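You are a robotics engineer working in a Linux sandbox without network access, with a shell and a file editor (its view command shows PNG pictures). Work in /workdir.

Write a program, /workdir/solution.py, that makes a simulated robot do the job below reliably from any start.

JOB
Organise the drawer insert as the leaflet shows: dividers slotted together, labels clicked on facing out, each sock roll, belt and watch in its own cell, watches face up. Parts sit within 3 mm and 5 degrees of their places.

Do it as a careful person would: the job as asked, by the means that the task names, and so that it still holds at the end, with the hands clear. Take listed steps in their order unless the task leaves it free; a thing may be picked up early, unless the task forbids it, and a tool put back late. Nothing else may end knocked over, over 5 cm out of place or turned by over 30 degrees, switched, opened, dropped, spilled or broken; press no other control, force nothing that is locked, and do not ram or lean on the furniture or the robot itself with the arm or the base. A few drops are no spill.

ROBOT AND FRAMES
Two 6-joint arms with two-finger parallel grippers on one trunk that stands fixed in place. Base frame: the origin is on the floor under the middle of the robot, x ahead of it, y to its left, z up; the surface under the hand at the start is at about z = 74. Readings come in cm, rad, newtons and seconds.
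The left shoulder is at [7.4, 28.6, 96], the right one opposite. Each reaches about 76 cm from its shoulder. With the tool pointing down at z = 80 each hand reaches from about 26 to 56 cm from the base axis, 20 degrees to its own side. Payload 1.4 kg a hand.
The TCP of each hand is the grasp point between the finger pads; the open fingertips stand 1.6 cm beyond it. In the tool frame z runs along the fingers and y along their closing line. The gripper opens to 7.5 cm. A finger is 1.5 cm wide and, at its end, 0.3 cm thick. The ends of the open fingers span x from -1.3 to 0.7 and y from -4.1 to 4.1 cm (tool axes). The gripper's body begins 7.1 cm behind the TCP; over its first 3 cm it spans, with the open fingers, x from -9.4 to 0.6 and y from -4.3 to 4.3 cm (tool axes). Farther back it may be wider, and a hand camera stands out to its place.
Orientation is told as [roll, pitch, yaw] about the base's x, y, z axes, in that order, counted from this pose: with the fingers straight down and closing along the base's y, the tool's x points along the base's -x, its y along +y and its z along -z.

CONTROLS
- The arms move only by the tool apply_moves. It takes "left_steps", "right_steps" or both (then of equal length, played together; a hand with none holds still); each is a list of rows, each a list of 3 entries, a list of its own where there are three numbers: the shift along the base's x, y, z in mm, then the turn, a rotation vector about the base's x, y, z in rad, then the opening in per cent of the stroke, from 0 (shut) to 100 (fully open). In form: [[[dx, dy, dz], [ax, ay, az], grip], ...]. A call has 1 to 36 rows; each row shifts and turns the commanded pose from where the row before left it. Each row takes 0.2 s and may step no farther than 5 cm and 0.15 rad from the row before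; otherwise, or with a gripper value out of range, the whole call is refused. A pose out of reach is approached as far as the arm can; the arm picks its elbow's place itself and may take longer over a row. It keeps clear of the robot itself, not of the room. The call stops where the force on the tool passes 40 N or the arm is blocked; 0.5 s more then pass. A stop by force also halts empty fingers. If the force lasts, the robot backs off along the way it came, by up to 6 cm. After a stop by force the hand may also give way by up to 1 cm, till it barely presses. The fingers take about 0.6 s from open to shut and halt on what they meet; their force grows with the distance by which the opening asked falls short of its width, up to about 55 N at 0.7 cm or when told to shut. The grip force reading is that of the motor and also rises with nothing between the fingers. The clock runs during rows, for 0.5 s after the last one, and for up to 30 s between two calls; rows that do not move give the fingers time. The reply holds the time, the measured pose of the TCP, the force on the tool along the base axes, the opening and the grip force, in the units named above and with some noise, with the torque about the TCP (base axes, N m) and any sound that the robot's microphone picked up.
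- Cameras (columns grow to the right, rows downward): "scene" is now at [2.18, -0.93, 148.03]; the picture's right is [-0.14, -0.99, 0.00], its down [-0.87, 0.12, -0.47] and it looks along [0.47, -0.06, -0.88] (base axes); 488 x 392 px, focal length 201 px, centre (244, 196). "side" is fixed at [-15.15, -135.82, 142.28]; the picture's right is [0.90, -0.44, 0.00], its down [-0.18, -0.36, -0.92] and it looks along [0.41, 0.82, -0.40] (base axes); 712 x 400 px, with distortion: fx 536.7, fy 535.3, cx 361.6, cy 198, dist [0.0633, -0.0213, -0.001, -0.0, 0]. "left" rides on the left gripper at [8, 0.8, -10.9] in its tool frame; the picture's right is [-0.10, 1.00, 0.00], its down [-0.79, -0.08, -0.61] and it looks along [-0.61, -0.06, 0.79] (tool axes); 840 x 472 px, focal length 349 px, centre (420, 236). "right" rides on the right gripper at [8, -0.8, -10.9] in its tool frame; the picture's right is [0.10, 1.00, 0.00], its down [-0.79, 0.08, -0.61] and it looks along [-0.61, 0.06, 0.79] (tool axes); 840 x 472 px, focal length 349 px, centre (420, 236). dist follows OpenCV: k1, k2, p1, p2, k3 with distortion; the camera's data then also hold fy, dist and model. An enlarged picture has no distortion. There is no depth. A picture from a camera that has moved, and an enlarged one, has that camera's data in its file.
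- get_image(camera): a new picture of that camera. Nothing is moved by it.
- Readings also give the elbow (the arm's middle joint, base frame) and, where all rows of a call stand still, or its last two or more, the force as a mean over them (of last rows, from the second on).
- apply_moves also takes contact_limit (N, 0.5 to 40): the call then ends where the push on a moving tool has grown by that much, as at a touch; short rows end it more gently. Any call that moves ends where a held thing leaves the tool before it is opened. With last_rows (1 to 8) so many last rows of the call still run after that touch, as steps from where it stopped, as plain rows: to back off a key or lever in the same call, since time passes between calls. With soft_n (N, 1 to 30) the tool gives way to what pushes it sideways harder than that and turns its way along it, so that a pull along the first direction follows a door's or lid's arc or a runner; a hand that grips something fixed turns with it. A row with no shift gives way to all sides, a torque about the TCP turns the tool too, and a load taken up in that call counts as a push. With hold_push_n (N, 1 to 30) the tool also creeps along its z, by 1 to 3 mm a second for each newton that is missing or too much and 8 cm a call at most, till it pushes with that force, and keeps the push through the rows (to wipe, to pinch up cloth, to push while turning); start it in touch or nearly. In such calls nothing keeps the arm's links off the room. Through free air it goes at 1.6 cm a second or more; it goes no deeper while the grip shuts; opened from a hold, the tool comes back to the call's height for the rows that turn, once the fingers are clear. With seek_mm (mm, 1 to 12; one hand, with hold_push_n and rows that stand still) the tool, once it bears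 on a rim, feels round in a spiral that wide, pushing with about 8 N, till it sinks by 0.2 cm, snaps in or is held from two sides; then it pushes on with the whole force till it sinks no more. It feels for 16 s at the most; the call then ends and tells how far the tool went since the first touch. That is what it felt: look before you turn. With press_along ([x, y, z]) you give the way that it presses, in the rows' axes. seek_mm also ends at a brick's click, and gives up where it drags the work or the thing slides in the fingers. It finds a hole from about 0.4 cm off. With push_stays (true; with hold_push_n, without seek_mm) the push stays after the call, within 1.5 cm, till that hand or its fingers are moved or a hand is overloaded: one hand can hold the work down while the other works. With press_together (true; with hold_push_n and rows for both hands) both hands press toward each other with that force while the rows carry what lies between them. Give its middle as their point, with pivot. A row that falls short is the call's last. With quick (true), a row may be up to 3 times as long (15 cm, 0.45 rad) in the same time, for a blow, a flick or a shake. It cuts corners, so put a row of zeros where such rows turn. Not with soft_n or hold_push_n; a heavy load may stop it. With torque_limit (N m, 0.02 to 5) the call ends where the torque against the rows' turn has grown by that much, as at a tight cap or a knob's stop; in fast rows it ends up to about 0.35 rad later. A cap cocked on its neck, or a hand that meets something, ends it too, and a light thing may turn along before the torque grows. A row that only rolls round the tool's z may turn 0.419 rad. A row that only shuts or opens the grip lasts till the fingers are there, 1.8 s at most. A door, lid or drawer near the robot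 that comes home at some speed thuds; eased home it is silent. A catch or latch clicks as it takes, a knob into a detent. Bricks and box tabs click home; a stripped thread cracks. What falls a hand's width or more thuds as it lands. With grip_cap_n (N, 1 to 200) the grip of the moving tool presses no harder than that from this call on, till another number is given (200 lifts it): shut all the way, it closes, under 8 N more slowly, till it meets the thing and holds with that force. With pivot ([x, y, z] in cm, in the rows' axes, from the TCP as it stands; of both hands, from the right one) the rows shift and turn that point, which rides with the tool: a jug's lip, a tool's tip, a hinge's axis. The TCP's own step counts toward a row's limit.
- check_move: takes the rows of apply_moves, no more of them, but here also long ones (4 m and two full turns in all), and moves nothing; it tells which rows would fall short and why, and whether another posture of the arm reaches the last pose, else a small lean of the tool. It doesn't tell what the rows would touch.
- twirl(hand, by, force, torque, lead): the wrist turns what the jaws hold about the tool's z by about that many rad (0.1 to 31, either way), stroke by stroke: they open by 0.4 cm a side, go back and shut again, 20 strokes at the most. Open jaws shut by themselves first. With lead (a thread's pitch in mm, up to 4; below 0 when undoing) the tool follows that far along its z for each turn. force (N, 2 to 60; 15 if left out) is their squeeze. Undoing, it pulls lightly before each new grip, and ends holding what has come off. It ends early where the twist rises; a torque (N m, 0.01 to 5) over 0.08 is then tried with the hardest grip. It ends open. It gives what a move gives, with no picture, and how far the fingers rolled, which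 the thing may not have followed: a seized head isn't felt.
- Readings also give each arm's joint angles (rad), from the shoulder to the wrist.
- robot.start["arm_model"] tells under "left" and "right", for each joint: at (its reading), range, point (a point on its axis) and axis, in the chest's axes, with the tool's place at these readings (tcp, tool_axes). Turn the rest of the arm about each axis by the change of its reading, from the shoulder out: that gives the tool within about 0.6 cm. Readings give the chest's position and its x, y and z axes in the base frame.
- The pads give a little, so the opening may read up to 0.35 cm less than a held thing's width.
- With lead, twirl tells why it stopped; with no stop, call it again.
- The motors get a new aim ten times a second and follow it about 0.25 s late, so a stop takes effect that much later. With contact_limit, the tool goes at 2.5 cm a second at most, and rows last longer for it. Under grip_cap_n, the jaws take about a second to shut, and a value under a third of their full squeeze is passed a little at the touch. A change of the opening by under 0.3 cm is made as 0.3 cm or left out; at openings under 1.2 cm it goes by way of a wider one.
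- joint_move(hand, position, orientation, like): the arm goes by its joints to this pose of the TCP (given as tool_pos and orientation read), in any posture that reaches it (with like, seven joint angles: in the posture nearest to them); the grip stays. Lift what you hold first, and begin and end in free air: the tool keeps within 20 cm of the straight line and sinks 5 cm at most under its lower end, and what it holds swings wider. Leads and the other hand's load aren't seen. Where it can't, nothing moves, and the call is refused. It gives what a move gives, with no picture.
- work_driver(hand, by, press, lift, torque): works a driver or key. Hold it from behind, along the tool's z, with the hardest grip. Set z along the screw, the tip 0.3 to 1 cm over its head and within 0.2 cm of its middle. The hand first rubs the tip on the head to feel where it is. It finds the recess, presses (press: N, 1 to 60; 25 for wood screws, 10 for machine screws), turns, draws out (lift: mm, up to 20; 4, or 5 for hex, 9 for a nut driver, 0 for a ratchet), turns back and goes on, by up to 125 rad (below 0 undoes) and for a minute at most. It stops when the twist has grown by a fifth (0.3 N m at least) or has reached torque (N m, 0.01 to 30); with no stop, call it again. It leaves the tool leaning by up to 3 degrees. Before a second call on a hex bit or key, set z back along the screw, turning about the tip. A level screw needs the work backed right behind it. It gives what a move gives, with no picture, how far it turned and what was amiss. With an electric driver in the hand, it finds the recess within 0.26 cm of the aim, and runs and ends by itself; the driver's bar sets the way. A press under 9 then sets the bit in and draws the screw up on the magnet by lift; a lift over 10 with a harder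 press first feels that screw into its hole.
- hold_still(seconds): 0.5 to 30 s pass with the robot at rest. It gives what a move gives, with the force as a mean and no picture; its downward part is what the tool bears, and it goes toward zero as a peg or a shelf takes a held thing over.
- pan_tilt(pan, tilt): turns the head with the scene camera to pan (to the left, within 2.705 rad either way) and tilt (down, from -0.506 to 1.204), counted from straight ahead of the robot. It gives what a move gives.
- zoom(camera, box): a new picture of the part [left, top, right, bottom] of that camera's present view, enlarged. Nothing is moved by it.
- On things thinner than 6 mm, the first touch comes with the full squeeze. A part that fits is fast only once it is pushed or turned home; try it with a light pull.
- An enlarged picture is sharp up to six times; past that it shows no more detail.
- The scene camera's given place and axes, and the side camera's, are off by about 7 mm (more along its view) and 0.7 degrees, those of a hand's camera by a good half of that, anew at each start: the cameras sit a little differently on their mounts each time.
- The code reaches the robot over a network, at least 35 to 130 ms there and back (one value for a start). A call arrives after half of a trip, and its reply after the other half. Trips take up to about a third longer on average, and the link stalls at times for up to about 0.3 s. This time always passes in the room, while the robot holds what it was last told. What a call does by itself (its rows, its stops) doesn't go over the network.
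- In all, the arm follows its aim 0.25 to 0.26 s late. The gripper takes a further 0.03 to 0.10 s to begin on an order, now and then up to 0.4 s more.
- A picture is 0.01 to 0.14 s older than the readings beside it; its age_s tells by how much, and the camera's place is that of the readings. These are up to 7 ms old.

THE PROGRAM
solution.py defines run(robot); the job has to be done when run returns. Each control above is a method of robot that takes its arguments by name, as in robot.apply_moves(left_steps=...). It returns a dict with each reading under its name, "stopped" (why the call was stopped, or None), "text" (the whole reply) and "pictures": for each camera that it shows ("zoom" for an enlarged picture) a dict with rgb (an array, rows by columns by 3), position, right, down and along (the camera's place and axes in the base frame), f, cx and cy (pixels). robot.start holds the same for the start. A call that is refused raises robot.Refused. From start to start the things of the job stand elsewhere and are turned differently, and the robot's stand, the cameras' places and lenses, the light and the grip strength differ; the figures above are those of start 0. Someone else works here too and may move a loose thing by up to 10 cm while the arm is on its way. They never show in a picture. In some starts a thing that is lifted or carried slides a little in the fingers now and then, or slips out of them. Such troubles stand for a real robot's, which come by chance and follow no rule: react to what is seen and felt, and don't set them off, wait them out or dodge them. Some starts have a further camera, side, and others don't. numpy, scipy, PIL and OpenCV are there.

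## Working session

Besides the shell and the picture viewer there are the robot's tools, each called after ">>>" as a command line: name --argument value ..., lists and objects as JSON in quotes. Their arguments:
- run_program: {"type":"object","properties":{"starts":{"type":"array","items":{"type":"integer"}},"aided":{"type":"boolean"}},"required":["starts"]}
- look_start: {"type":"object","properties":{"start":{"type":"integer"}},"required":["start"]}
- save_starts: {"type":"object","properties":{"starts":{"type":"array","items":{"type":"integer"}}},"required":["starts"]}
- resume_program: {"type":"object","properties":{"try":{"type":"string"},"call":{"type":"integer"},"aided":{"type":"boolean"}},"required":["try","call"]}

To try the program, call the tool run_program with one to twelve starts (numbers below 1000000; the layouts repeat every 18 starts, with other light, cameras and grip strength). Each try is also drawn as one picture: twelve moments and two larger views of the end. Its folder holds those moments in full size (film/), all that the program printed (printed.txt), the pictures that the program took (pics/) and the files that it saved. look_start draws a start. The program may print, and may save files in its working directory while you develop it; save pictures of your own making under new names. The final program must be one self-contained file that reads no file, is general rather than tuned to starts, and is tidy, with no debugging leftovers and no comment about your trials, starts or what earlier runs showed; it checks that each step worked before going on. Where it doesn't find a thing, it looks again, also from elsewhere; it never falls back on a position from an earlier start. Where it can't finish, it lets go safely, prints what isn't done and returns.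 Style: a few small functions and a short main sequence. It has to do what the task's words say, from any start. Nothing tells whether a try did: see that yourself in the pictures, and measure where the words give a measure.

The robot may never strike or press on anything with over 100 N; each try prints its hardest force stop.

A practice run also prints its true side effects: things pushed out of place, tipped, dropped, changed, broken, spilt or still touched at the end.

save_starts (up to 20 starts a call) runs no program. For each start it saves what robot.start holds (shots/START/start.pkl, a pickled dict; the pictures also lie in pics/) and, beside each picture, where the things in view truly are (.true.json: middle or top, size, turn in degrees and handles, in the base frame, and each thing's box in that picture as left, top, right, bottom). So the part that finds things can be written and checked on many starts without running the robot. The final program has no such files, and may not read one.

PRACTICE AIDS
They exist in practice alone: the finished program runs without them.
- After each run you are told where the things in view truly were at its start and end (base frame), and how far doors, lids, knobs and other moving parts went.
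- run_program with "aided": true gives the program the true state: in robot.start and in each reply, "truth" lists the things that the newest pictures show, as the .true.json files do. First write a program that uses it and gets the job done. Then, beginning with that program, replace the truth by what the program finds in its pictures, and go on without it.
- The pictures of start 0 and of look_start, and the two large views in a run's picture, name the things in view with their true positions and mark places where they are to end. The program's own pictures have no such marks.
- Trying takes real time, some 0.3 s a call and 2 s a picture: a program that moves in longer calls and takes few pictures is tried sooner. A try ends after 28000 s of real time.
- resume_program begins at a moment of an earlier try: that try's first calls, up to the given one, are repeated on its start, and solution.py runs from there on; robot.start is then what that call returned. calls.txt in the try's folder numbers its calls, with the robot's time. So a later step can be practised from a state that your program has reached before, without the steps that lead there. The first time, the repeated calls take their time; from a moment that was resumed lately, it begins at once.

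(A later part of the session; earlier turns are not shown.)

```bash
cd /workdir; cat src/e_motion.py src/f_bench.py
```

```text
# ---------------------------------------------------------------- moving an arm

def clearance(parts, obstacles, cap=2.0):
    """The least distance between two lists of things, up to cap."""
    points = np.vstack([apply(t.T, t.shape.points) for t in parts])
    low, high, least = points.min(0) - cap, points.max(0) + cap, cap
    for obstacle in obstacles:
        corners = apply(obstacle.T, obstacle.shape.corners)
        if (corners.min(0) < high).all() and (corners.max(0) > low).all():
            least = min(least, obstacle.distance(points, cap).min())
            edges = apply(obstacle.T, obstacle.shape.points)
            edges = edges[((edges > low) & (edges < high)).all(1)]
            if len(edges):
                least = min(least, *[t.distance(edges, cap).min() for t in parts])
    return least


def raised(hand, height):
    """A hand's pose moved up, square to its closing line."""
    up = np.array([0, 0, 1]) - hand[2, 1] * hand[:3, 1]
    return shift(*up * height / norm(up)) @ hand


def eased(count):
    return (1 - np.cos(np.pi * np.arange(1, count + 1) / count)) / 2


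class Arm:
    """Brings a hand to true poses in the world, against the friction in the arm's joints."""

    def __init__(self, robot, side):
        self.robot, self.side = robot, side
        mount = inv(read_pose(robot.start, side)) @ camera_pose(robot.start['pictures'][side])
        self.calibration = Calibration(FEET[side], mount)
        self.q = self.aim = angles_for(inv(FEET[side]) @ read_pose(robot.start, side))
        self.play, self.bias = np.zeros(6), np.zeros(6)
        self.drag = np.array([0.25, 0.8, 0.45, 0.55, 0.55, 0.4]) * DEG
        self.opening, self.held, self.hold, self.span = 7.5, None, None, 0.0
        self.heard, self.astray = '', False
        self.update(robot.start)

    def update(self, reply):
        q = angles_for(inv(FEET[self.side]) @ read_pose(reply, self.side))
        self.play = np.clip(self.play + (q - self.q) / (0.15 * DEG), -1, 1)
        self.q, self.reply, self.width = q, reply, reply[self.side + '_width']
        self.T = self.calibration.hand(q, self.play)
        if self.held and self.width < 0.4 * self.span:
            self.held = None
        if self.held:
            self.held.T = self.T @ self.hold

    def parts(self, T=None, width=None):
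        """The hand and what it holds, at a pose."""
        T = self.T if T is None else T
        parts = hand_parts(T, self.width if width is None else width) + [Thing(WRIST_PARTS, T)]
        return parts + ([Thing(self.held.shape, T @ self.hold)] if self.held else [])

    def outline(self):
        """All of the arm that can hide something from another camera."""
        joints = apply(self.calibration.foot, chain(self.q)[1][1:5])
        cube = box(*[(-4.5, 4.5)] * 3)
        links = Shape([(np.vstack([a + cube, b + cube]), BLACK) for a, b in zip(joints, joints[1:])], 50)
        return self.parts()[:4] + [Thing(links)]

    def room(self, T):
        """How far (rad) the joints would be from their limits at a pose; below 0: out of reach."""
        q = self.calibration.angles(T)
        return np.nan_to_num(np.minimum(q - JOINT_LOW, JOINT_HIGH - q).min(), nan=-1.0)

    def send(self, aims, **options):
        """Commands these joint angles, one row each or more where the step is long."""
        rows, poses = [], [chain(aim)[0] for aim in [self.aim] + list(aims)]
        for A, B in zip(poses, poses[1:]):
            step = gap(A, B)
            n = int(max(norm(step[:3]) / 4.5, norm(step[3:]) / 0.14)) + 1
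            rows += [[list(step[:3] * 10 / n), list(step[3:] / n), self.opening / 0.075]] * n
        self.aim, held = aims[-1], self.held
        for k in range(0, len(rows), 36):
            self.update(self.robot.apply_moves(**{self.side + '_steps': rows[k:k + 36]}, **options))
            self.heard += str(self.reply.get('heard', ''))
            faults = [text for key, text in self.reply.items()
                      if text and (key == 'stopped' or 'out of reach' in key)]
            if faults or held is not self.held:
                self.aim, self.astray = self.q + self.bias, True
                raise Trouble(f'the {self.side} arm stopped: {(faults + ["the grip is empty"])[0]}')

    def back_off(self, height=6.0):
        """Lifts the hand from what it may touch; after a stop, it also sets the commanded pose anew."""
        for rise in (height, height / 2):
            if self.room(raised(self.T, rise)) > 0:
                self.slide(raised(self.T, rise), 1.0, not self.astray)
                break
        if self.astray:
            self.aim, self.astray = np.clip(self.q + self.bias, JOINT_LOW, JOINT_HIGH), False
            T = FEET[self.side] @ chain(self.aim)[0]
            angles = Rotation.from_matrix(T[:3, :3] @ DOWN).as_euler('xyz')
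            self.update(self.robot.joint_move(hand=self.side, position=list(T[:3, 3]), orientation=list(angles),
                                              like=self.reply[self.side + '_joint angles']))

    def follow(self, path, free=True):
        """Moves through these joint angles, each aimed beyond by what its friction will take."""
        before, at, lead, way, aims = self.q, self.q, self.aim - self.q, np.zeros(6), []
        for q in path:
            moves = abs(q - at) > 0.07 * DEG
            way, at = np.where(moves, np.sign(q - at), way), np.where(moves, q, at)
            aims.append(at + np.where(way, self.bias + self.drag * way, lead))
        self.send(aims + aims[-1:])
        if free:
            short = np.clip(at - self.q, -0.6 * DEG, 0.6 * DEG) * abs(way)
            stuck = abs(self.q - before) < 0.04 * DEG
            self.bias = self.bias + np.where(stuck, 0.07 * DEG * way, 0.25 * short)
            self.drag = np.maximum(self.drag + 0.08 * short * way, 0.1 * DEG)

    def slide(self, T, step=1.0, free=True):
        """Moves the hand in a straight line."""
        x = gap(self.T, T)
        count = int(1.6 * max(norm(x[:3]), 25 * norm(x[3:])) / step) + 1
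        poses = [nudge(self.T, s * x) for s in eased(count)]
        if min(self.room(pose) for pose in poses) < -0.04:
            raise Trouble(f'a pose is out of reach of the {self.side} arm')
        way = np.sign(self.calibration.angles(T) - self.q)
        play = np.where(abs(self.calibration.angles(T) - self.q) > 0.3 * DEG, way, self.play)
        self.follow([self.calibration.angles(pose, play) for pose in poses], free)

    def settle(self, T, within=0.1, points=np.zeros((1, 3)), tries=8):
        """Slides to a pose and corrects till the given points of the hand are near their places."""
        for _ in range(tries):
            miss = norm(apply(self.T, points) - apply(T, points)).max()
            if miss < within and norm(gap(self.T, T)[3:]) < 10 * DEG * within:
                break
            self.slide(T)

    def bear(self, T, force, point):
        """Aims at a pose and so far beyond it that the arm's soft joints push with this force (N)."""
        q = self.calibration.angles(T)
        hand, points, axes = chain(q)
        X = hand @ inv(T)
        torques = np.cross(axes, apply(X, point) - points) @ X[:3, :3] @ force / 100
        goal = q + self.bias + torques / STIFFNESS + self.drag * np.tanh(torques / STIFFNESS / DEG)
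        self.send([self.aim + s * (goal - self.aim) for s in (0.25, 0.5, 0.75, 1, 1)])

    def relax(self):
        """Takes the strain off the joints where they stand."""
        self.bear(self.T, np.zeros(3), self.T[:3, 3])

    def swing(self, goal, obstacles, margin=1.5):
        """Moves by the joints to these angles, in an arc high enough to clear the obstacles."""
        def room(q):
            return clearance(self.parts(self.calibration.hand(q, 0)), obstacles, margin)

        needed = min(room(self.q), room(goal)) - 0.15
        for rise in (0, 0.1, 0.2, 0.35, 0.5, 0.7):
            count = int(max(abs(goal - self.q).max(), 2 * rise) / 0.05) + 3
            s = eased(count)
            path = self.q + np.outer(s, goal - self.q)
            path[:, 1] -= rise * np.sqrt(4 * s * (1 - s))
            if all(room(q) >= needed for q in path):
                return self.follow(path)
        raise Trouble(f'no free way for the {self.side} arm')

    def grip(self, opening, rows=3, **options):
        self.opening = float(np.clip(opening, 0, 7.5))
        self.send([self.aim] * rows, **options)

    def take(self, thing):
        self.held, self.hold = thing, inv(self.T) @ thing.T

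    def let_go(self, extra=0.9):
        self.held = None
        self.grip(max(self.width, self.span) + extra)
        self.back_off()
# ---------------------------------------------------------------- the work place

def copies(things):
    return [Thing(t.shape, t.T) for t in things]


def shifted(view, X):
    """Moves a view, with the hand that it sees, by the transform X."""
    for part in [view] + view.cover:
        part.T = X @ part.T


class Bench:
    """What is known of the work place, and the ways to look at it."""

    def __init__(self, robot, dividers, labels, items):
        self.robot, self.dividers, self.labels, self.items = robot, dividers, labels, items
        self.left, self.right = self.arms = Arm(robot, 'left'), Arm(robot, 'right')
        self.kit, self.unseen, self.limits = Thing(KIT), [UNSEEN], []
        self.head = self.lookout = None

    def things(self, *but):
        """Everything that is known to stand on the table."""
        but += tuple(arm.held for arm in self.arms)
        parts = [p for p in self.dividers + self.labels + self.items if p.T is not None]
        return [t for t in [self.kit] + parts + self.unseen if t not in but]

    def scenery(self, *but):
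        return self.things(*but) + self.limits[1:]

    def other(self, arm):
        return self.left if arm is self.right else self.right

    def obstacles(self, arm):
        return self.things() + self.limits + [Thing(GUARD, self.other(arm).T)]

    def fits(self, arm, T, margin):
        """Whether a hand reaches a pose and has room there."""
        return arm.room(T) > 0.06 and clearance(arm.parts(T), self.obstacles(arm), margin) >= margin

    def travel(self, arm, T, margin=1.5):
        if arm.room(T) < -0.04:
            raise Trouble(f'a pose is out of reach of the {arm.side} arm')
        if arm is self.right:
            self.lookout = None
        arm.swing(arm.calibration.angles(T), self.obstacles(arm), margin)

    def park(self, arm):
        s = 1 if arm is self.left else -1
        goal = angles_for(inv(FEET[arm.side]) @ hand_pose((13, 55 * s, 100), 70 * DEG * s))
        if arm is self.right:
            self.lookout = None
        if abs(goal - arm.q).max() > 0.1:
            arm.swing(goal, self.obstacles(arm) if self.limits else [])

    def make_way(self, arm):
        """Takes the other arm aside; the right one goes where its camera can watch the insert."""
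        if arm is self.right:
            self.park(self.left)
        elif not self.lookout:
            poses = [hand_pose((x, -37, 25), yaw * DEG, 42 * DEG) for x, yaw in ((-4, 78), (2, 85), (-8, 70))]
            self.right.grip(0, 1)
            self.travel(self.right, max(poses, key=lambda T: min(self.right.room(T), 0.2)))
            self.lookout = self.look(self.right)

    def picture(self, camera, T):
        """A new view from a camera that is thought to be at this pose, or at a function of its own."""
        picture = self.robot.get_image(camera=camera)['pictures'][camera]
        view = View(picture, T(camera_pose(picture)))
        view.camera, view.picture = camera, picture
        return view

    def enlarged(self, view, point, breadth):
        """A new and sharper view of so many cm around a point of a view whose camera has not moved."""
        half = view.f * breadth / 2 / norm(point - view.T[:3, 3]) * view.size / view.size[0]
        half = np.clip(half, view.size / 12, view.size / 2.2)
        middle = np.clip(view.pixel(np.array(point, float)), half, view.size - half)
        zoom = self.robot.zoom(camera=view.camera, box=np.r_[middle - half, middle + half].tolist())
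        zoom = zoom['pictures']['zoom']
        close = View(zoom, view.T @ inv(camera_pose(view.picture)) @ camera_pose(zoom))
        close.cover = view.cover + [t for arm in self.arms if arm.side != view.camera and self.limits
                                    for t in arm.outline()]
        return close

    def watch(self, point, breadth):
        """Views of a place from the head and, if it is on the lookout, from the right hand."""
        return [self.enlarged(view, point, breadth) for view in (self.head, self.lookout) if view]

    def find_kit(self):
        """Finds the insert and the rack with the head's camera, and from them the arms' feet."""
        for tilt in (1.0, 0.9, 1.1):
            self.robot.pan_tilt(pan=0.05, tilt=tilt)
            view, kit = self.picture('scene', lambda T: shift(-42, 0, -74.8) @ T), copies(self.things(UNSEEN))
            search(view, kit, [], spread([7, 7, 0.7], [0.7, 0.7, 3]), np.zeros(3), 0.7, 8)
            shifted(view, inv(kit[0].T))
            views = [self.enlarged(view, (0, y, 0), 78) for y in (-30, 0, 30)]
            kit = copies(self.things(UNSEEN))
            share = fit(views, kit, [], spread(0.5, 0.5), np.zeros(3))[0]
            log('kit', share)
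            if share > 0.62:
                break
        else:
            raise Trouble('the drawer insert was not found')
        shifted(view, inv(kit[0].T))
        told = camera_pose(view.picture)
        base = frame(rz(gap(told, view.T)[5]), view.T[:3, 3]) @ shift(*-told[:3, 3])
        self.head, self.limits = view, [BEYOND, Thing(PLATFORM, base)]
        for arm in self.arms:
            arm.calibration.foot = base @ FEET[arm.side]
            arm.update(arm.reply)

    def look(self, arm):
        """A view from a hand's camera, placed by the kit; it also refines the arm's calibration."""
        calibration = arm.calibration
        view = self.picture(arm.side, lambda _: calibration.camera(arm.q, arm.play))
        view.cover, eye = hand_parts(view.T @ inv(calibration.mount), arm.width), view.T[:3, 3]
        rates = calibration.rates(arm.q, arm.play)
        doubt = calibration.doubt(rates)
        blur = norm(pixel_rates(view, apply(view.T, [[0, 0, 28]] * 2), np.eye(2), eye) @ doubt).max()
        marks = [self.kit] + [d for d in self.dividers if d.known and d is not arm.held]
        kit, others = copies(marks), self.scenery(*marks) + self.other(arm).outline() + arm.parts()[4:]
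        if blur > 3:
            view.share, info = search(view, kit, others, 1.3 * doubt, eye)
        else:
            view.share, info = fit([view], kit, others, 1.5 * doubt, eye)
        if view.share > (0.55 if blur > 3 else 0.35):
            shifted(view, inv(kit[0].T))
            calibration.learn(arm.q, arm.play, rates, view.T, info)
            arm.update(arm.reply)
        return view

    def calibrate(self, arm):
        """Shows the kit to a hand's camera in varied postures, the first of them well above it."""
        s = 1 if arm is self.left else -1
        stances = [((-2, 4 * s, 20), -25 * s, 15, 0), ((-6, 14 * s, 20), 15 * s, 5, 0),
                   ((0, 2 * s, 15), -70 * s, 25, 0), ((-4, 8 * s, 14), 30 * s, 20, 15 * s),
                   ((2, 22 * s, 14), -40 * s, 0, -10 * s), ((-9, -4 * s, 13), -95 * s, 20, 0),
                   ((0, 0, 13), 0, 30, 0), ((-4, 16 * s, 12), -80 * s, -10, 0)]
        calibration, pictures = arm.calibration, []
        for p, *turns in stances:
            poses = [hand_pose(p, *np.add(turns, (0, lean, 0)) * DEG) for lean in (0, 10, 20, 30)]
            for T in [T for T in poses if self.fits(arm, T, 3)][:1]:
                self.travel(arm, T, 3)
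                pictures.append(self.look(arm).picture)
        calibration.mount, share = find_mount(pictures, calibration.mount, arm.width)
        log('mount', arm.side, share, calibration.mount[:3, 3], len(calibration.sightings))
        if len(calibration.sightings) < 4 or share < 0.7:
            raise Trouble(f'the {arm.side} arm could not be calibrated')
        calibration.solve()
        arm.update(arm.reply)

    def inspect(self, point, count=1, back=7.5):
        """Views of a point from the nearer hand's camera: a steep one first, then from other sides."""
        point = np.array(point, float)
        arm = min(self.arms, key=lambda a: norm(a.calibration.foot[:3, 3] - point) - 12 * (a is self.left))
        self.make_way(arm)
        if arm.opening < 7.5:
            arm.grip(7.5, 1)
        poses = [hand_pose(point, yaw * DEG, pitch * DEG) @ shift(z=-back)
                 for yaw in range(-150, 151, 15) for pitch in (-20, -10, 0, 10, 20, 32, 45)]
        poses = [T for T in poses if arm.room(T) > 0.1]
        eyes = np.array([(T @ arm.calibration.mount)[:3, 3] - point for T in poses]).reshape(-1, 3)
        eyes /= norm(eyes)[:, None]
        merit = eyes[:, 2] - [0.05 * abs(arm.calibration.angles(T) - arm.q).max() for T in poses]
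        apart, views = np.full(len(poses), 0.6), []
        for _ in range(count):
            for k in np.argsort(-merit - 1.5 * apart):
                sight = point + np.outer(np.arange(3.5, back + 10, 0.3), eyes[k])
                if (self.fits(arm, poses[k], 1.5)
                        and all(t.distance(sight).min() > 0.3 for t in [self.kit] + self.limits)):
                    self.travel(arm, poses[k])
                    views.append(self.look(arm))
                    apart = np.minimum(apart, norm(eyes - eyes[k]))
                    break
        return [self.balance(view) for view in views]

    def balance(self, view):
        return balance(view, self.scenery(*self.labels, *self.items, UNSEEN))

    def from_above(self, *points):
        """The head's views of these places, with both arms out of its way."""
        for arm in self.arms:
            self.park(arm)
        return [self.balance(self.enlarged(self.head, point, 60)) for point in points]
```

```bash
cd /workdir; cat src/g_carry.py src/h_dividers.py
```

```text
# ---------------------------------------------------------------- picking up and putting down

Grasp = namedtuple('Grasp', 'T width cost')     # the hand's pose on a part, and the width it holds
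Spot = namedtuple('Spot', 'put rest way')       # where a part is let go, where it then rests, and how


class Part(Thing):
    """A thing that has to be brought to its place; its kind tells how it is found, held and checked."""
    squeeze, hover, slack = 200, 4.5, 1.0

    def __init__(self, name, shape, place, T=None):
        super().__init__(shape, T, name)
        self.place, self.known, self.done = place, T is not None, False
        self.breadth = 1.6 * norm(np.ptp(shape.corners, axis=0))

    def stops(self, bench):
        return []


def grasp_at(centre, R, depth, width, cost=0.0):
    """A grasp whose fingertips go this deep past a centre."""
    return Grasp(frame(R, centre) @ shift(0.13, 0, depth - 1.52), width, cost)


def reach_ease(arm, hand):
    """How easily an arm reaches a pose and the way up from it, up to 1; below 0: not safely."""
    if hand[2, 2] > -0.35 or arm.room(hand) < 0:
        return -9.0
    return min(1.0, (min(arm.room(hand), arm.room(raised(hand, 6))) - 0.08) / 0.25)


def space_ease(hand, opening, obstacles):
    """How much room a hand has at a pose, up to 1; below 0: too little."""
    *fingers, body = hand_parts(hand, opening)
    return min(1.0, (clearance(fingers, obstacles, 0.3) - 0.09) / 0.06,
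               (clearance(hand_parts(raised(hand, 0.4), opening)[:2], obstacles, 0.6) - 0.12) / 0.4,
               clearance([body, Thing(WRIST_PARTS, hand)], obstacles, 1.6) - 0.6)


def strain(hand):
    """A cost for leaning, and a high one where that lays the hand's camera flat."""
    return 0.5 * np.arccos(-hand[2, 2].clip(-1, 1)) ** 2 + 2 * (hand[2, 0] < -0.75)


def plan_move(bench, part):
    """The arm, grasp and spot that begin the shortest series of regrasps to the part's place."""
    obstacles, grasps, memory = bench.things(part) + bench.limits, part.grasps(), {}

    def recall(function, hand, key, *args):
        entry = function, (hand.round(2) + 0.0).tobytes(), key
        if entry not in memory:
            memory[entry] = function(*args)
        return memory[entry]

    def moves(T, level, least):
        """The worth of each way from a pose to the spots of a level, given with their onward worth."""
        for arm, grasp in itertools.product(bench.arms, grasps):
            for spot, onward in level:
                ends = (T @ grasp.T, grasp.width + part.slack), (spot.put @ grasp.T, grasp.width + 0.5)
                ease = recall(reach_ease, ends[0][0], arm, arm, ends[0][0])
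                if ease <= least:
                    break
                ease = min(ease, recall(reach_ease, ends[1][0], arm, arm, ends[1][0]))
                for hand, opening in ends:
                    if ease > least:
                        ease = min(ease, recall(space_ease, hand, opening, hand, opening, obstacles))
                if ease > least:
                    yield onward + ease - grasp.cost - sum(strain(hand) for hand, _ in ends), arm, grasp, spot

    for least in (0.0, -0.3):
        level, rest = [(goal, 0.0) for goal in part.goals()], part.stops(bench)
        while level:
            best = max(moves(part.T, level, least), key=lambda move: move[0], default=None)
            if best:
                return best[1:]
            worth = [[move[0] for move in moves(stop.rest, level, least + 0.1)] for stop in rest]
            level = [(stop, max(w)) for stop, w in zip(rest, worth) if w]
            rest = [stop for stop, w in zip(rest, worth) if not w]
    raise Trouble('there is no way to move it')


def pick_up(bench, arm, part, grasp):
    """Takes a part and lifts it, once it has been seen in its place from right above."""
    bench.make_way(arm)
    arm.grip(grasp.width + part.slack, 1)
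    bench.travel(arm, raised(part.T @ grasp.T, 6))
    part.confirm(bench, arm)
    hand = part.T @ grasp.T
    arm.settle(raised(hand, 2.5), 0.2)
    arm.settle(hand, 0.12)
    arm.grip(0, 1, grip_cap_n=part.squeeze)
    log('  picked', bench.robot.n, 'width', arm.width, 'of', grasp.width, 'force', arm.reply[arm.side + '_grasp_force'], gap(hand, arm.T)[:3])
    if not 0.5 * grasp.width < arm.width < grasp.width + 0.9:
        raise Trouble('the fingers did not catch it')
    x = gap(inv(grasp.T), inv(arm.T) @ part.T)
    part.T, arm.span = arm.T @ nudge(inv(grasp.T), x * [1, 0, 1, 0, 1, 0]), grasp.width
    arm.take(part)
    arm.back_off()


def measure(part, views, others, near, far, centre):
    """Fits a part to views within the near doubt; or within the far one, where that is clearly better."""
    results = []
    for afar in (0, 1, 1):
        trial = Thing(part.shape, part.T)
        if afar:
            match(views, [trial], others, far, centre)
        results.append((fit(views, [trial], others, near, centre)[0] - 0.1 * afar, trial.T))
        if results[0][0] > 0.8:
            break
    log('  measure', part.name, *[(round(float(s), 2), gap(part.T, T)[:3], (gap(part.T, T)[3:] / DEG).round(1)) for s, T in results[:1] + sorted(results[1:], key=lambda r: -r[0])[:1]])
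    share, part.T = max(results, key=lambda r: r[0])
    for v in views: keep(None, 'measure', v, [part])
    return share


def check_hold(bench, arm):
    """Measures where a held part sits between the fingers, in which it may have slid."""
    part, axes = arm.held, arm.T[:3, :3]
    views = [bench.look(arm)] + bench.watch(part.middle(), part.breadth)
    turn = 25 / part.breadth
    measure(part, views, bench.scenery(), spread([0.12, 0.04, 0.12], [0.2 * turn, turn, 0.2 * turn], axes),
            spread([0.5, 0.02, 0.5], [0.1, min(5 * turn, 12), 0.1], axes), arm.T[:3, 3])
    arm.take(part)


def set_down(arm, place):
    arm.settle(shift(z=2) @ place @ inv(arm.hold), 0.2)
    arm.slide(place @ inv(arm.hold), 0.7, False)
    arm.settle(place @ inv(arm.hold), 0.15, tries=2)
    log('  set down', gap(place, arm.held.T)[:3], gap(place, arm.held.T)[3:] / DEG)
    if arm.held.T[2, 3] > place[2, 3] + 0.5:
        raise Trouble('it has caught on something')
    arm.let_go(0.6)


def deliver(bench, arm, spot, tries=4):
    """Brings the held part to a spot and leaves it there."""
    part = arm.held
    try:
        bench.travel(arm, shift(z=part.hover) @ spot.put @ inv(arm.hold))
        check_hold(bench, arm)
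        spot.way(arm, spot.put)
        part.T = spot.rest
    except Trouble as trouble:
        if not arm.held or tries == 1:
            raise
        print(f'{part.name}: {trouble}; trying again')
        arm.back_off(max(1.0, spot.put[2, 3] + part.hover - part.T[2, 3]))
        deliver(bench, arm, spot, tries - 1)


def recover(bench, arm, origin):
    """Frees a hand after a mishap; what it still holds goes back to where it came from."""
    for step in (lambda: arm.held and arm.back_off(),
                 lambda: arm.held and deliver(bench, arm, Spot(origin, origin, set_down), 1),
                 lambda: arm.let_go(), lambda: arm.astray and arm.back_off(2)):
        with contextlib.suppress(Trouble):
            step()


def bring(bench, part, mishaps=4):
    """Brings a part to its place, by way of stops where one grasp will not do. Tells if it is there."""
    for _ in range(mishaps + 8):
        arm = None
        try:
            if not part.known:
                part.locate(bench)
                part.known = True
            if part.done or not mishaps:
                break
            origin = part.T
            arm, grasp, spot = plan_move(bench, part)
            log('MOVE', part.name, bench.robot.n, arm.side, grasp.width, 'from', part.T[:3, 3], describe(part.T @ grasp.T), 'to', spot.put[:3, 3], describe(spot.put @ grasp.T), spot.way.__name__, 't', arm.reply['time'])
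            pick_up(bench, arm, part, grasp)
            deliver(bench, arm, spot)
            part.review(bench, arm)
        except Trouble as trouble:
            print(f'{part.name}: {trouble}')
            log('TROUBLE', bench.robot.n, part.name, trouble)
            part.known, mishaps = False, mishaps - 1
            for hand in bench.arms:
                if hand is arm or hand.astray:
                    recover(bench, hand, origin if arm else None)
            if mishaps < 0:
                break
    return part.done
# ---------------------------------------------------------------- dividers

def slot_divider(arm, place):
    """Dips one end under the rim, finds the wall with it, levels out and slides down the slots."""
    half = arm.held.shape.high[0, 0]
    ends = apply(arm.hold, [(-half, 0, -2), (half, 0, -2)])

    def pose(along, height, tilt=0.0):
        corner = shift(half + along, 0, height - FLOOR_Z - 2) @ frame(ry(tilt))
        return place @ corner @ shift(-half, 0, 2) @ inv(arm.hold)

    tilt = 0.75 / half
    arm.settle(pose(-0.7, 7, tilt), 0.25, ends)
    arm.settle(pose(-0.7, 5.3, tilt), 0.2, ends)
    arm.slide(pose(0.4, 5.4, tilt), 0.4, False)
    arm.slide(pose(0.4, 5.4), 0.4, False)
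    arm.settle(pose(0, 5.3), 0.13, ends)
    for height in (4.2, 3.2, 2.0, FLOOR_Z):
        arm.slide(pose(0, height), 0.4, False)
        if apply(arm.T, ends)[:, 2].max() > height + 0.45:
            log('  jam', height, apply(inv(place) @ arm.T, ends).ravel() + [half, 0, 2.8, -half, 0, 2.8])
            arm.relax()
            raise Trouble('it does not go down its slots')
    arm.bear(pose(0, FLOOR_Z), (0, 0, -8), arm.T[:3, 3])
    arm.relax()
    log('  slotted', apply(inv(place) @ arm.T, ends).ravel() + [half, 0, 2.8, -half, 0, 2.8])
    arm.let_go()


class Divider(Part):
    hover, slack = 7.0, 2.0

    def grasps(self):
        return [grasp_at((x, 0, 0.7), hand_pose(0, 0, lean * DEG)[:3, :3], 0.5, 0.4,
                         0.1 * abs(x) + 0.01 * abs(lean - 11))
                for lean in (0, 10, 17, 24, 30, 36)
                for x in ((-1.8, 1.8, -5.5) if self.shape is LONG else (0, -1.5, -6.5))]

    def goals(self):
        return [Spot(self.place, self.place, slot_divider)]

    def measure(self, bench, views, slide):
        axes = self.T[:3, :3]
        return measure(self, views, bench.scenery(self), spread([0.1, 0.05, 0.1], [0.1, 0.4, 0.15], axes),
                       spread([slide, 0.02, 0.6], [0.1, 2, 0.1], axes), self.T[:3, 3])

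    def locate(self, bench):
        views = bench.from_above(self.middle()) + bench.inspect(self.middle(), 2, 14)
        if self.measure(bench, views, 3) < 0.45:
            raise Trouble('it was not found')
        self.done = self.seated()

    def confirm(self, bench, arm):
        if self.measure(bench, [bench.look(arm)] + bench.watch(self.middle(), self.breadth), 1) < 0.4:
            raise Trouble('it is not where it was')

    def seated(self):
        return abs(apply(self.T, self.shape.corners) - apply(self.place, self.shape.corners)).max() < 0.3

    def review(self, bench, arm):
        share = self.measure(bench, [bench.look(arm)] + bench.watch(self.middle(), self.breadth), 0.02)
        self.done = share > 0.4 and self.seated()
        if not self.done:
            raise Trouble('it is not seated')
        self.T = self.place


def make_dividers():
    places = [frame(rz(-90 * DEG), (x, 0, FLOOR_Z + 2)) for x in LONG_X]
    places += [shift(0, y, FLOOR_Z + 2) for y in SHORT_Y]
    names = 'back long', 'front long', 'right short', 'middle short', 'left short'
    return [Divider(name + ' divider', LONG if 'long' in name else SHORT, place, shift(2, y, 2))
            for name, place, y in zip(names, places, RACK_Y)]
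```

```bash
cd /workdir; cat src/i_labels.py src/j_items.py src/z_main.py; cat dev/m10.py dev/mock.py dev/trace.py dev/build.sh
```

```text
# ---------------------------------------------------------------- labels

def straddle(arm, place):
    """Lowers a label's long leg beside the wall, leans it on the wall and slides the label down."""
    tips = apply(arm.hold, box((-0.7,), (-2.2, 2.2), (-2,)))
    for x, z in ((-0.35, 2.3), (-0.35, 0.7)):
        arm.settle(place @ shift(x, 0, z) @ inv(arm.hold), 0.13, tips)
    for x, z in ((0.2, 0.7), (0.1, 0)):
        arm.slide(place @ shift(x, 0, z) @ inv(arm.hold), 0.3, False)
    log('  straddle', gap(place, arm.held.T)[:3], gap(place, arm.held.T)[3:] / DEG)
    if arm.held.T[2, 3] > place[2, 3] + 0.3:
        arm.slide(place @ shift(0.1, 0, -0.15) @ inv(arm.hold), 0.3, False)
    if arm.held.T[2, 3] > place[2, 3] + 0.3:
        raise Trouble('it does not go over the wall')


def hang_label(arm, place):
    straddle(arm, place)
    arm.let_go()


def click_label(arm, place):
    """Presses a label onto the wall, harder and harder, till it is heard to snap home."""
    label, arm.heard = arm.held, ''
    straddle(arm, shift(z=0.7) @ place)
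    for force in (5, 11, 17, 23, 29):
        arm.bear(place @ inv(arm.hold), (0, 0, -force), place[:3, 3])
        log('  press', force, gap(place, arm.held.T)[:3], gap(place, arm.held.T)[3:] / DEG, arm.reply[arm.side + '_wrist_force'], arm.heard)
        label.done = 'snap' in arm.heard or 'click' in arm.heard
        if label.done:
            break
    arm.relax()
    if not label.done:
        raise Trouble('it does not click on')
    arm.let_go()


class Label(Part):
    def grasps(self):
        """From all round it: by its ends, by its legs, and from its web to its short leg."""
        grasps = []
        for angle, flip in itertools.product(np.arange(48) * 7.5 * DEG, (0, np.pi)):
            R = ry(angle) @ rz(flip)
            grasps.append(grasp_at((0, 0, 0.2 if R[2, 2] < 0.2 else -0.4), R, 0.4, 4.4))
            for y in (0, -1.1, 1.1):
                if abs(R[2, 2]) > 0.7:
                    grasps.append(grasp_at((0, y, -0.3), rz(90 * DEG) @ R, 0.4, 1.68, 0.3 * abs(y)))
                if R[2, 2] < -0.7:
                    grasps.append(grasp_at((0.4, y, -0.3), ry(90 * DEG) @ rz(90 * DEG) @ R, 0.6, 1.6,
                                           0.7 + 0.3 * abs(y)))
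        return grasps

    def goals(self):
        return [Spot(self.place, self.place, click_label)]

    def stops(self, bench):
        """It can hang on the insert's left wall, or be laid or tipped over on the empty rack."""
        stops = [Spot(shift(z=0.7) @ T, T, hang_label)
                 for T in (frame(rz(90 * DEG), (x, 15.5, RIM_Z)) for x in (-8.3, 0, 8.3))]
        others = [t for t in bench.things(self) if t is not bench.kit]
        middle = max([(2, 28, 1), (2, 23, 1), (2, 33, 1)],
                     key=lambda p: min(t.distance([p], 5)[0] for t in others))
        for yaw, (turn, tilt) in itertools.product(np.arange(8) * 45, ((90, 0), (90, 25), (180, 0), (180, 30))):
            poses = [frame(rz(yaw * DEG) @ ry(-angle * DEG), middle) for angle in (turn + tilt, turn)]
            put, rest = [shift(z=-apply(T, self.shape.corners)[:, 2].min()) @ T for T in poses]
            stops.append(Spot(shift(z=0.05) @ put, rest, set_down))
        return stops

    def leads(self, bench):
        """Places where it may be: where it was, then where its colour shows in ever more views."""
        if self.T is not None:
            yield self.middle()
        surveys = [lambda: bench.from_above((2, 36, 1), (0, 0, 3))]
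        places = [(-11, 38, 1), (2, 40, 1), (15, 39, 1), (0, 26, 1), (-6, 0, 3), (8, 0, 3), (-15, 12, 1), (-15, -12, 1)]
        if self.T is not None:
            places.sort(key=lambda p: norm(p - self.middle()))
        tried = []
        for survey in surveys + [functools.partial(bench.inspect, p, 1, 14) for p in places]:
            blobs = [blob for view in survey() for blob in label_blobs(view, self.name)]
            log('  leads', self.name, [(round(b[0]), b[1][:2].round()) for b in blobs])
            for _, point, _ in sorted(blobs, key=lambda blob: -blob[0])[:2]:
                if -19 < point[0] < 25 and -16 < point[1] < 56 and all(norm(point - p) > 2 for p in tried):
                    tried.append(point)
                    yield point

    def locate(self, bench):
        for point in self.leads(bench):
            views = bench.inspect(point, 3)
            T, share = fit_label(views, self.name, point, bench.scenery(self), self.T)
            for v in views: keep(None, self.name, v, [Thing(self.shape, T, self.name)] if share else [])
            log('  located', self.name, round(share, 2), share and (T[:3, 3], T[:3, 0], T[:3, 2]))
            if share > 0.5:
                self.T = T
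                return
        raise Trouble('it was not found')

    def confirm(self, bench, arm):
        trial, view = Thing(self.shape, self.T, self.name), bench.look(arm)
        share = fit([view], [trial], bench.scenery(self), spread(0.08, 1.5))[0]
        log('  confirm', round(share, 2), gap(self.T, trial.T)[:3], gap(self.T, trial.T)[3:] / DEG); keep(None, 'confirm', view, [trial])
        if share < 0.45:
            raise Trouble('it is not where it was')
        self.T = trial.T

    def review(self, bench, arm):
        self.known = self.done


def make_labels():
    return [Label(name, shape, shift(-12.5, y, RIM_Z)) for name, (shape, y) in LABELS.items()]
# ---------------------------------------------------------------- socks, belts and watches

class Item(Part):
    squeeze, hover, slack = 20, 6.5, 1.1

    def turns(self):
        """The yaws in which it looks the same."""
        return np.arange(0, 360, 15 if 'belt' in self.name else 180) * DEG

    def grasps(self):
        size = np.ptp(self.shape.corners, axis=0)
        height = {'sock': 2.6, 'belt': 2.1, 'watch': 2.2}[self.name.split()[1]]
        return [grasp_at((0, 0, height), hand_pose(0, yaw + across, lean * DEG)[:3, :3], 0.7,
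                         size[0 if across else 1], 0.0 if across else 0.3)
                for yaw in self.turns() for across in (0, 90 * DEG)[len(self.turns()) > 2:]
                for lean in (-25, -12, 0, 10, 20, 28, 35, 41)]

    def spots(self, place, turns, drop=0.1):
        return [Spot(shift(z=drop) @ T, T, set_down) for T in (place @ frame(rz(yaw)) for yaw in turns)]

    def goals(self):
        return self.spots(self.place, self.turns())

    def stops(self, bench):
        """It can wait in an empty cell near the middle, or on a free part of the mat."""
        turns, others = np.arange(4) * 90 * DEG, [t for t in bench.things(self) if t is not bench.kit]
        cells = [item.place for item in bench.items if item is not self and not item.done
                 and abs(item.place[1, 3]) < 5 and item.place[0, 3] < 5]
        spots = np.insert(mesh(np.arange(-10, 13, 2), np.arange(-38, -21, 2)), 2, 2, axis=1)
        room = np.min([t.distance(spots, 5) for t in others], 0) - 0.02 * spots[:, 0]
        mat = [shift(*spots[room.argmax(), :2])] if room.max() > 4 else []
        return [spot for place in cells + mat for spot in self.spots(place, turns)]

    def refine(self, bench, views, reach):
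        """Measures it near where it is thought to be, by its colours and then by its edges."""
        T, score = refine_item(views, self.name, self.T[:2, 3], reach)
        trial = Thing(self.shape, min((T @ frame(rz(yaw)) for yaw in self.turns()),
                                      key=lambda U: norm(gap(U, self.T)[3:])), self.name)
        rocking = len(set(ground(apply(T, 0.6 * self.shape.corners)))) > 1
        doubt = spread([0.15, 0.15, 0.3], [7, 7, 4]) if rocking else spread([0.15, 0.15, 0.03], [0.5, 0.5, 4])
        rough = trial.T
        share = fit(views, [trial], bench.scenery(self), doubt, trial.middle())[0]
        log('  refine', self.name, round(score, 1), round(share, 2), gap(self.T, rough)[[0, 1, 5]] * [1, 1, 57], gap(self.T, trial.T) * [1, 1, 1, 57, 57, 57], 'at', trial.T[:3, 3])
        for v in views: keep(None, 'refine', v, [trial])
        if score < 0:
            raise Trouble('it is not where it was')
        self.T = trial.T

    def locate(self, bench):
        survey_items(bench, [item for item in bench.items if not item.known])
        if not self.known:
            raise Trouble('it was not found')
        self.done = self.in_cell()

    def confirm(self, bench, arm):
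        self.refine(bench, [bench.balance(bench.look(arm))], 0.6)

    def in_cell(self):
        return abs(gap(self.T, self.place)[:2]).max() < 1.4

    def review(self, bench, arm):
        self.confirm(bench, arm)
        self.done = self.in_cell()


def survey_items(bench, items):
    """Looks for these items from the head and from a hand above the table's right part."""
    views = bench.from_above((2, -35, 2), (0, 0, 2))
    for point in ((-8, -26, 3), (-8, -44, 3), (5, -44, 3), (15, -44, 3), (15, -24, 3), (5, -26, 3)):
        views += bench.inspect(point, 1, 14)
    for v in views: keep(None, 'items', v)
    xy = mesh(np.arange(-17, 23, 1.25), np.arange(-55, 13, 1.25))
    xy = xy[(xy[:, 1] < -18) | (xy[:, 0] > 15) & (xy[:, 1] < -10)]
    xy = np.vstack([xy] + [item.place[:2, 3] for item in bench.items if items != bench.items])
    for item in bench.items:
        if item not in items:
            xy = xy[norm(xy - item.T[:2, 3]) > 4]
    found, bench.unseen = find_items(views, [item.name for item in items], xy), []
    for item in items:
        item.T, score = found.get(item.name, (None, -9))
        log('  found', item.name, round(score, 1), item.T is not None and (item.T[:3, 3], round(np.arctan2(item.T[1, 0], item.T[0, 0]) / DEG)))
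        item.known = score > -0.5


def make_items():
    return [Item(name, shape, shift(*cell, FLOOR_Z)) for name, (shape, cell) in ITEMS.items()]
# ---------------------------------------------------------------- the job

def prepare(bench):
    for arm in bench.arms:
        bench.park(arm)
    bench.find_kit()
    bench.calibrate(bench.right)
    bench.park(bench.right)
    bench.calibrate(bench.left)


def do_step(bench, parts):
    """One step of the leaflet; a part that gives trouble is tried again after the others."""
    for part in parts + parts:
        if not part.done:
            bring(bench, part)
            checkpoint(bench, part.name.replace(' ', '_'))
    if not all(part.done for part in parts):
        raise Trouble('a step could not be finished')


def run(robot):
    dividers, labels, items = make_dividers(), make_labels(), make_items()
    bench = Bench(robot, dividers, labels, items)
    try:
        prepare(bench)
        for parts in (dividers[:2], dividers[2:], labels, items[:6], items[6:]):
            do_step(bench, parts)
    except (Trouble, robot.Refused) as trouble:
        print(f'Stopping: {trouble}')
    for arm in bench.arms:
        with contextlib.suppress(Trouble, robot.Refused):
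            bench.park(arm)
    missing = [part.name for part in dividers + labels + items if not part.done]
    print('Not done: ' + ', '.join(missing) if missing else 'The drawer insert is organised.')
__name__='x'; exec(open('/workdir/dev/s4.py').read()); exec(open('/workdir/dev/mock.py').read())
for lay in map(int,sys.argv[1:]):
    b=mock(lay,False); print('LAYOUT',lay)
    for d in b.dividers: print(' ',d.name,chain_plan(b,d))
    for l in b.labels: l.T=l.place
    b.unseen=[]
    for it,t in zip(b.items,true_items(lay)): it.T=t.T
    for it in b.items[:10]: print(' ',it.name,it.T[:2,3].round(),chain_plan(b,it),flush=True)
exec(open('/workdir/dev/lib.py').read())
def log(*a): pass
def keep(*a): pass
LAY={0:(35.5,-4),1:(45.9,-4),2:(40.5,1),3:(40.5,6),4:(40.5,6),5:(45.5,11),6:(39.9,1.9),7:(45.5,-4),8:(35.5,6),9:(40.5,6),10:(40.5,1),11:(45.5,6),12:(50.4,-3.5),13:(45.5,11),14:(45.5,6),15:(50.5,6),16:(40.5,11),17:(45.5,-4)}
def mock(lay,seated=True):
    class R: start=pickle.load(open('shots/0/start.pkl','rb'))
    b=Bench(R,make_dividers(),make_labels(),make_items()); base=inv(shift(*LAY[lay],74.8)); b.limits=[BEYOND,Thing(PLATFORM,base)]
    for a in b.arms: a.calibration.foot=base@FEET[a.side]; a.update(a.reply)
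    if seated:
        for d in b.dividers: d.T=d.place
    return b
def desc(T):
    R=T[:3,:3]; return 'yaw %.0f lean %.0f'%(np.arctan2(-R[0,1],R[1,1])/DEG,np.sign(-R[2,0])*np.arccos(min(1,-R[2,2]))/DEG)
def chain_plan(b,P):
    out=[]; t=time.time()
    for _ in range(6):
        try: arm,g,spot=plan_move(b,P)
        except Trouble: out.append('FAIL'); break
        out.append('%s w%.1f [%s e%.1f/%.1f] -> %s(%.0f,%.0f)[%s e%.1f/%.1f]'%(arm.side[0],g.width,desc(P.T@g.T),reach_ease(arm,P.T@g.T),space_ease(P.T@g.T,g.width+P.slack,b.things(P)),spot.way.__name__[:4],*spot.put[:2,3],desc(spot.put@g.T),reach_ease(arm,spot.put@g.T),space_ease(spot.put@g.T,g.width+.5,b.things(P)))); P.T=spot.rest
        if norm(gap(P.T,P.place)[:3])<0.1: P.done=True; break
    return '%.0fs '%(time.time()-t)+' | '.join(out)


# ---- dev only
import pickle, time, traceback, io
np.set_printoptions(precision=2, suppress=True, linewidth=170)
LOGF = open('log.txt', 'w')
def log(*a): print(*a, file=LOGF, flush=True)
_print = print
def print(*a): _print(*a); log('PRINT', SPY[0].n, *a)
def describe(T):
    R = T[:3, :3]; return '[yaw %.0f lean %.0f]' % (np.arctan2(-R[0, 1], R[1, 1]) / DEG, np.sign(-R[2, 0]) * np.arccos(min(1, -R[2, 2])) / DEG)
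SPY = []
class Spy:
    def __init__(s, robot): s._r, s.start, s.Refused, s.n, s.calls = robot, robot.start, robot.Refused, 0, []; SPY.append(s)
    def __getattr__(s, name):
        f = getattr(s._r, name)
        def g(**kw):
            r = f(**kw); s.n += 1
            extra = [str(v)[:200] for k, v in r.items() if ('reach' in k or k in ('stopped', 'heard')) and v]
            if extra: log('#', s.n, name, extra)
            s.calls.append((s.n, name, kw, {k: v for k, v in r.items() if k != 'pictures'}))
            return r
        return g
VIEWS = []
def keep(b, tag, view, things=None):
    if not hasattr(view, 'jpg'): view.jpg = cv2.imencode('.jpg', view.image.clip(0, 255).astype(np.uint8), [1, 90])[1]
    VIEWS.append((SPY[0].n, tag, view.T.copy(), view.f, view.centre, view.jpg, [(t.name, t.T.copy()) for t in (things or [])],
                  [(t.T.copy(), [c for c, _ in t.shape.solids]) for t in view.cover]))
_look = Bench.look
def look(s, arm, *a, **k):
    T = arm.T; t = time.process_time(); v = _look(s, arm, *a, **k)
    log('look', s.robot.n, arm.side, 'share %.2f' % v.share, 'at', arm.T[:3, 3], 'moved', gap(T, arm.T)[:3], gap(T, arm.T)[3:] / DEG, 't %.1f' % (time.process_time() - t))
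    keep(s, 'look', v, s.things(s.kit, UNSEEN)); return v
Bench.look = look
class _P(pickle.Pickler):
    def persistent_id(s, o):
        if isinstance(o, Spy): return ('R',)
        if isinstance(o, type) and globals().get(o.__name__) is o: return ('G', o.__name__)
        if isinstance(o, (Shape, Thing)):
            for k, v in globals().items():
                if v is o and k.isupper(): return ('G', k)
                if isinstance(v, dict) and k.isupper():
                    for kk, vv in v.items():
                        if vv[0] is o: return ('D', k, kk)
        if isinstance(o, np.ndarray) and o.size > 100000: return ('N',)
def checkpoint(b, name):
    for a in b.arms: a.reply = {k: v for k, v in a.reply.items() if k != 'pictures'}
    f = io.BytesIO(); _P(f).dump(b)
    open('ck_%d_%s.pkl' % (b.robot.n, name), 'wb').write(f.getvalue()); log('checkpoint', name, b.robot.n); dump(b.robot)
def restore(robot, path):
    class U(pickle.Unpickler):
        def persistent_load(s, p): return robot if p[0] == 'R' else None if p[0] == 'N' else globals()[p[1]] if p[0] == 'G' else globals()[p[1]][p[2]][0]
    robot.n = int(path.split('/')[-1].split('_')[1])
    return U(open(path, 'rb')).load()
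def dump(spy): pickle.dump(spy.calls, open('calls.pkl', 'wb')); pickle.dump(VIEWS, open('views.pkl', 'wb'))
def traced(body):
    def run(robot):
        spy = Spy(robot)
        try: body(spy)
        except Exception: _print(traceback.format_exc()[-1000:]); log(traceback.format_exc())
        dump(spy)
    return run
#!/bin/bash
# usage: dev/build.sh experiment.py
cd /workdir
( for f in src/[a-z]_*.py; do cat $f; echo; echo; done; [ -n "$1" ] && cat dev/trace.py "$@" ) > solution.py
python -c "import ast;ast.parse(open('solution.py').read())"
```

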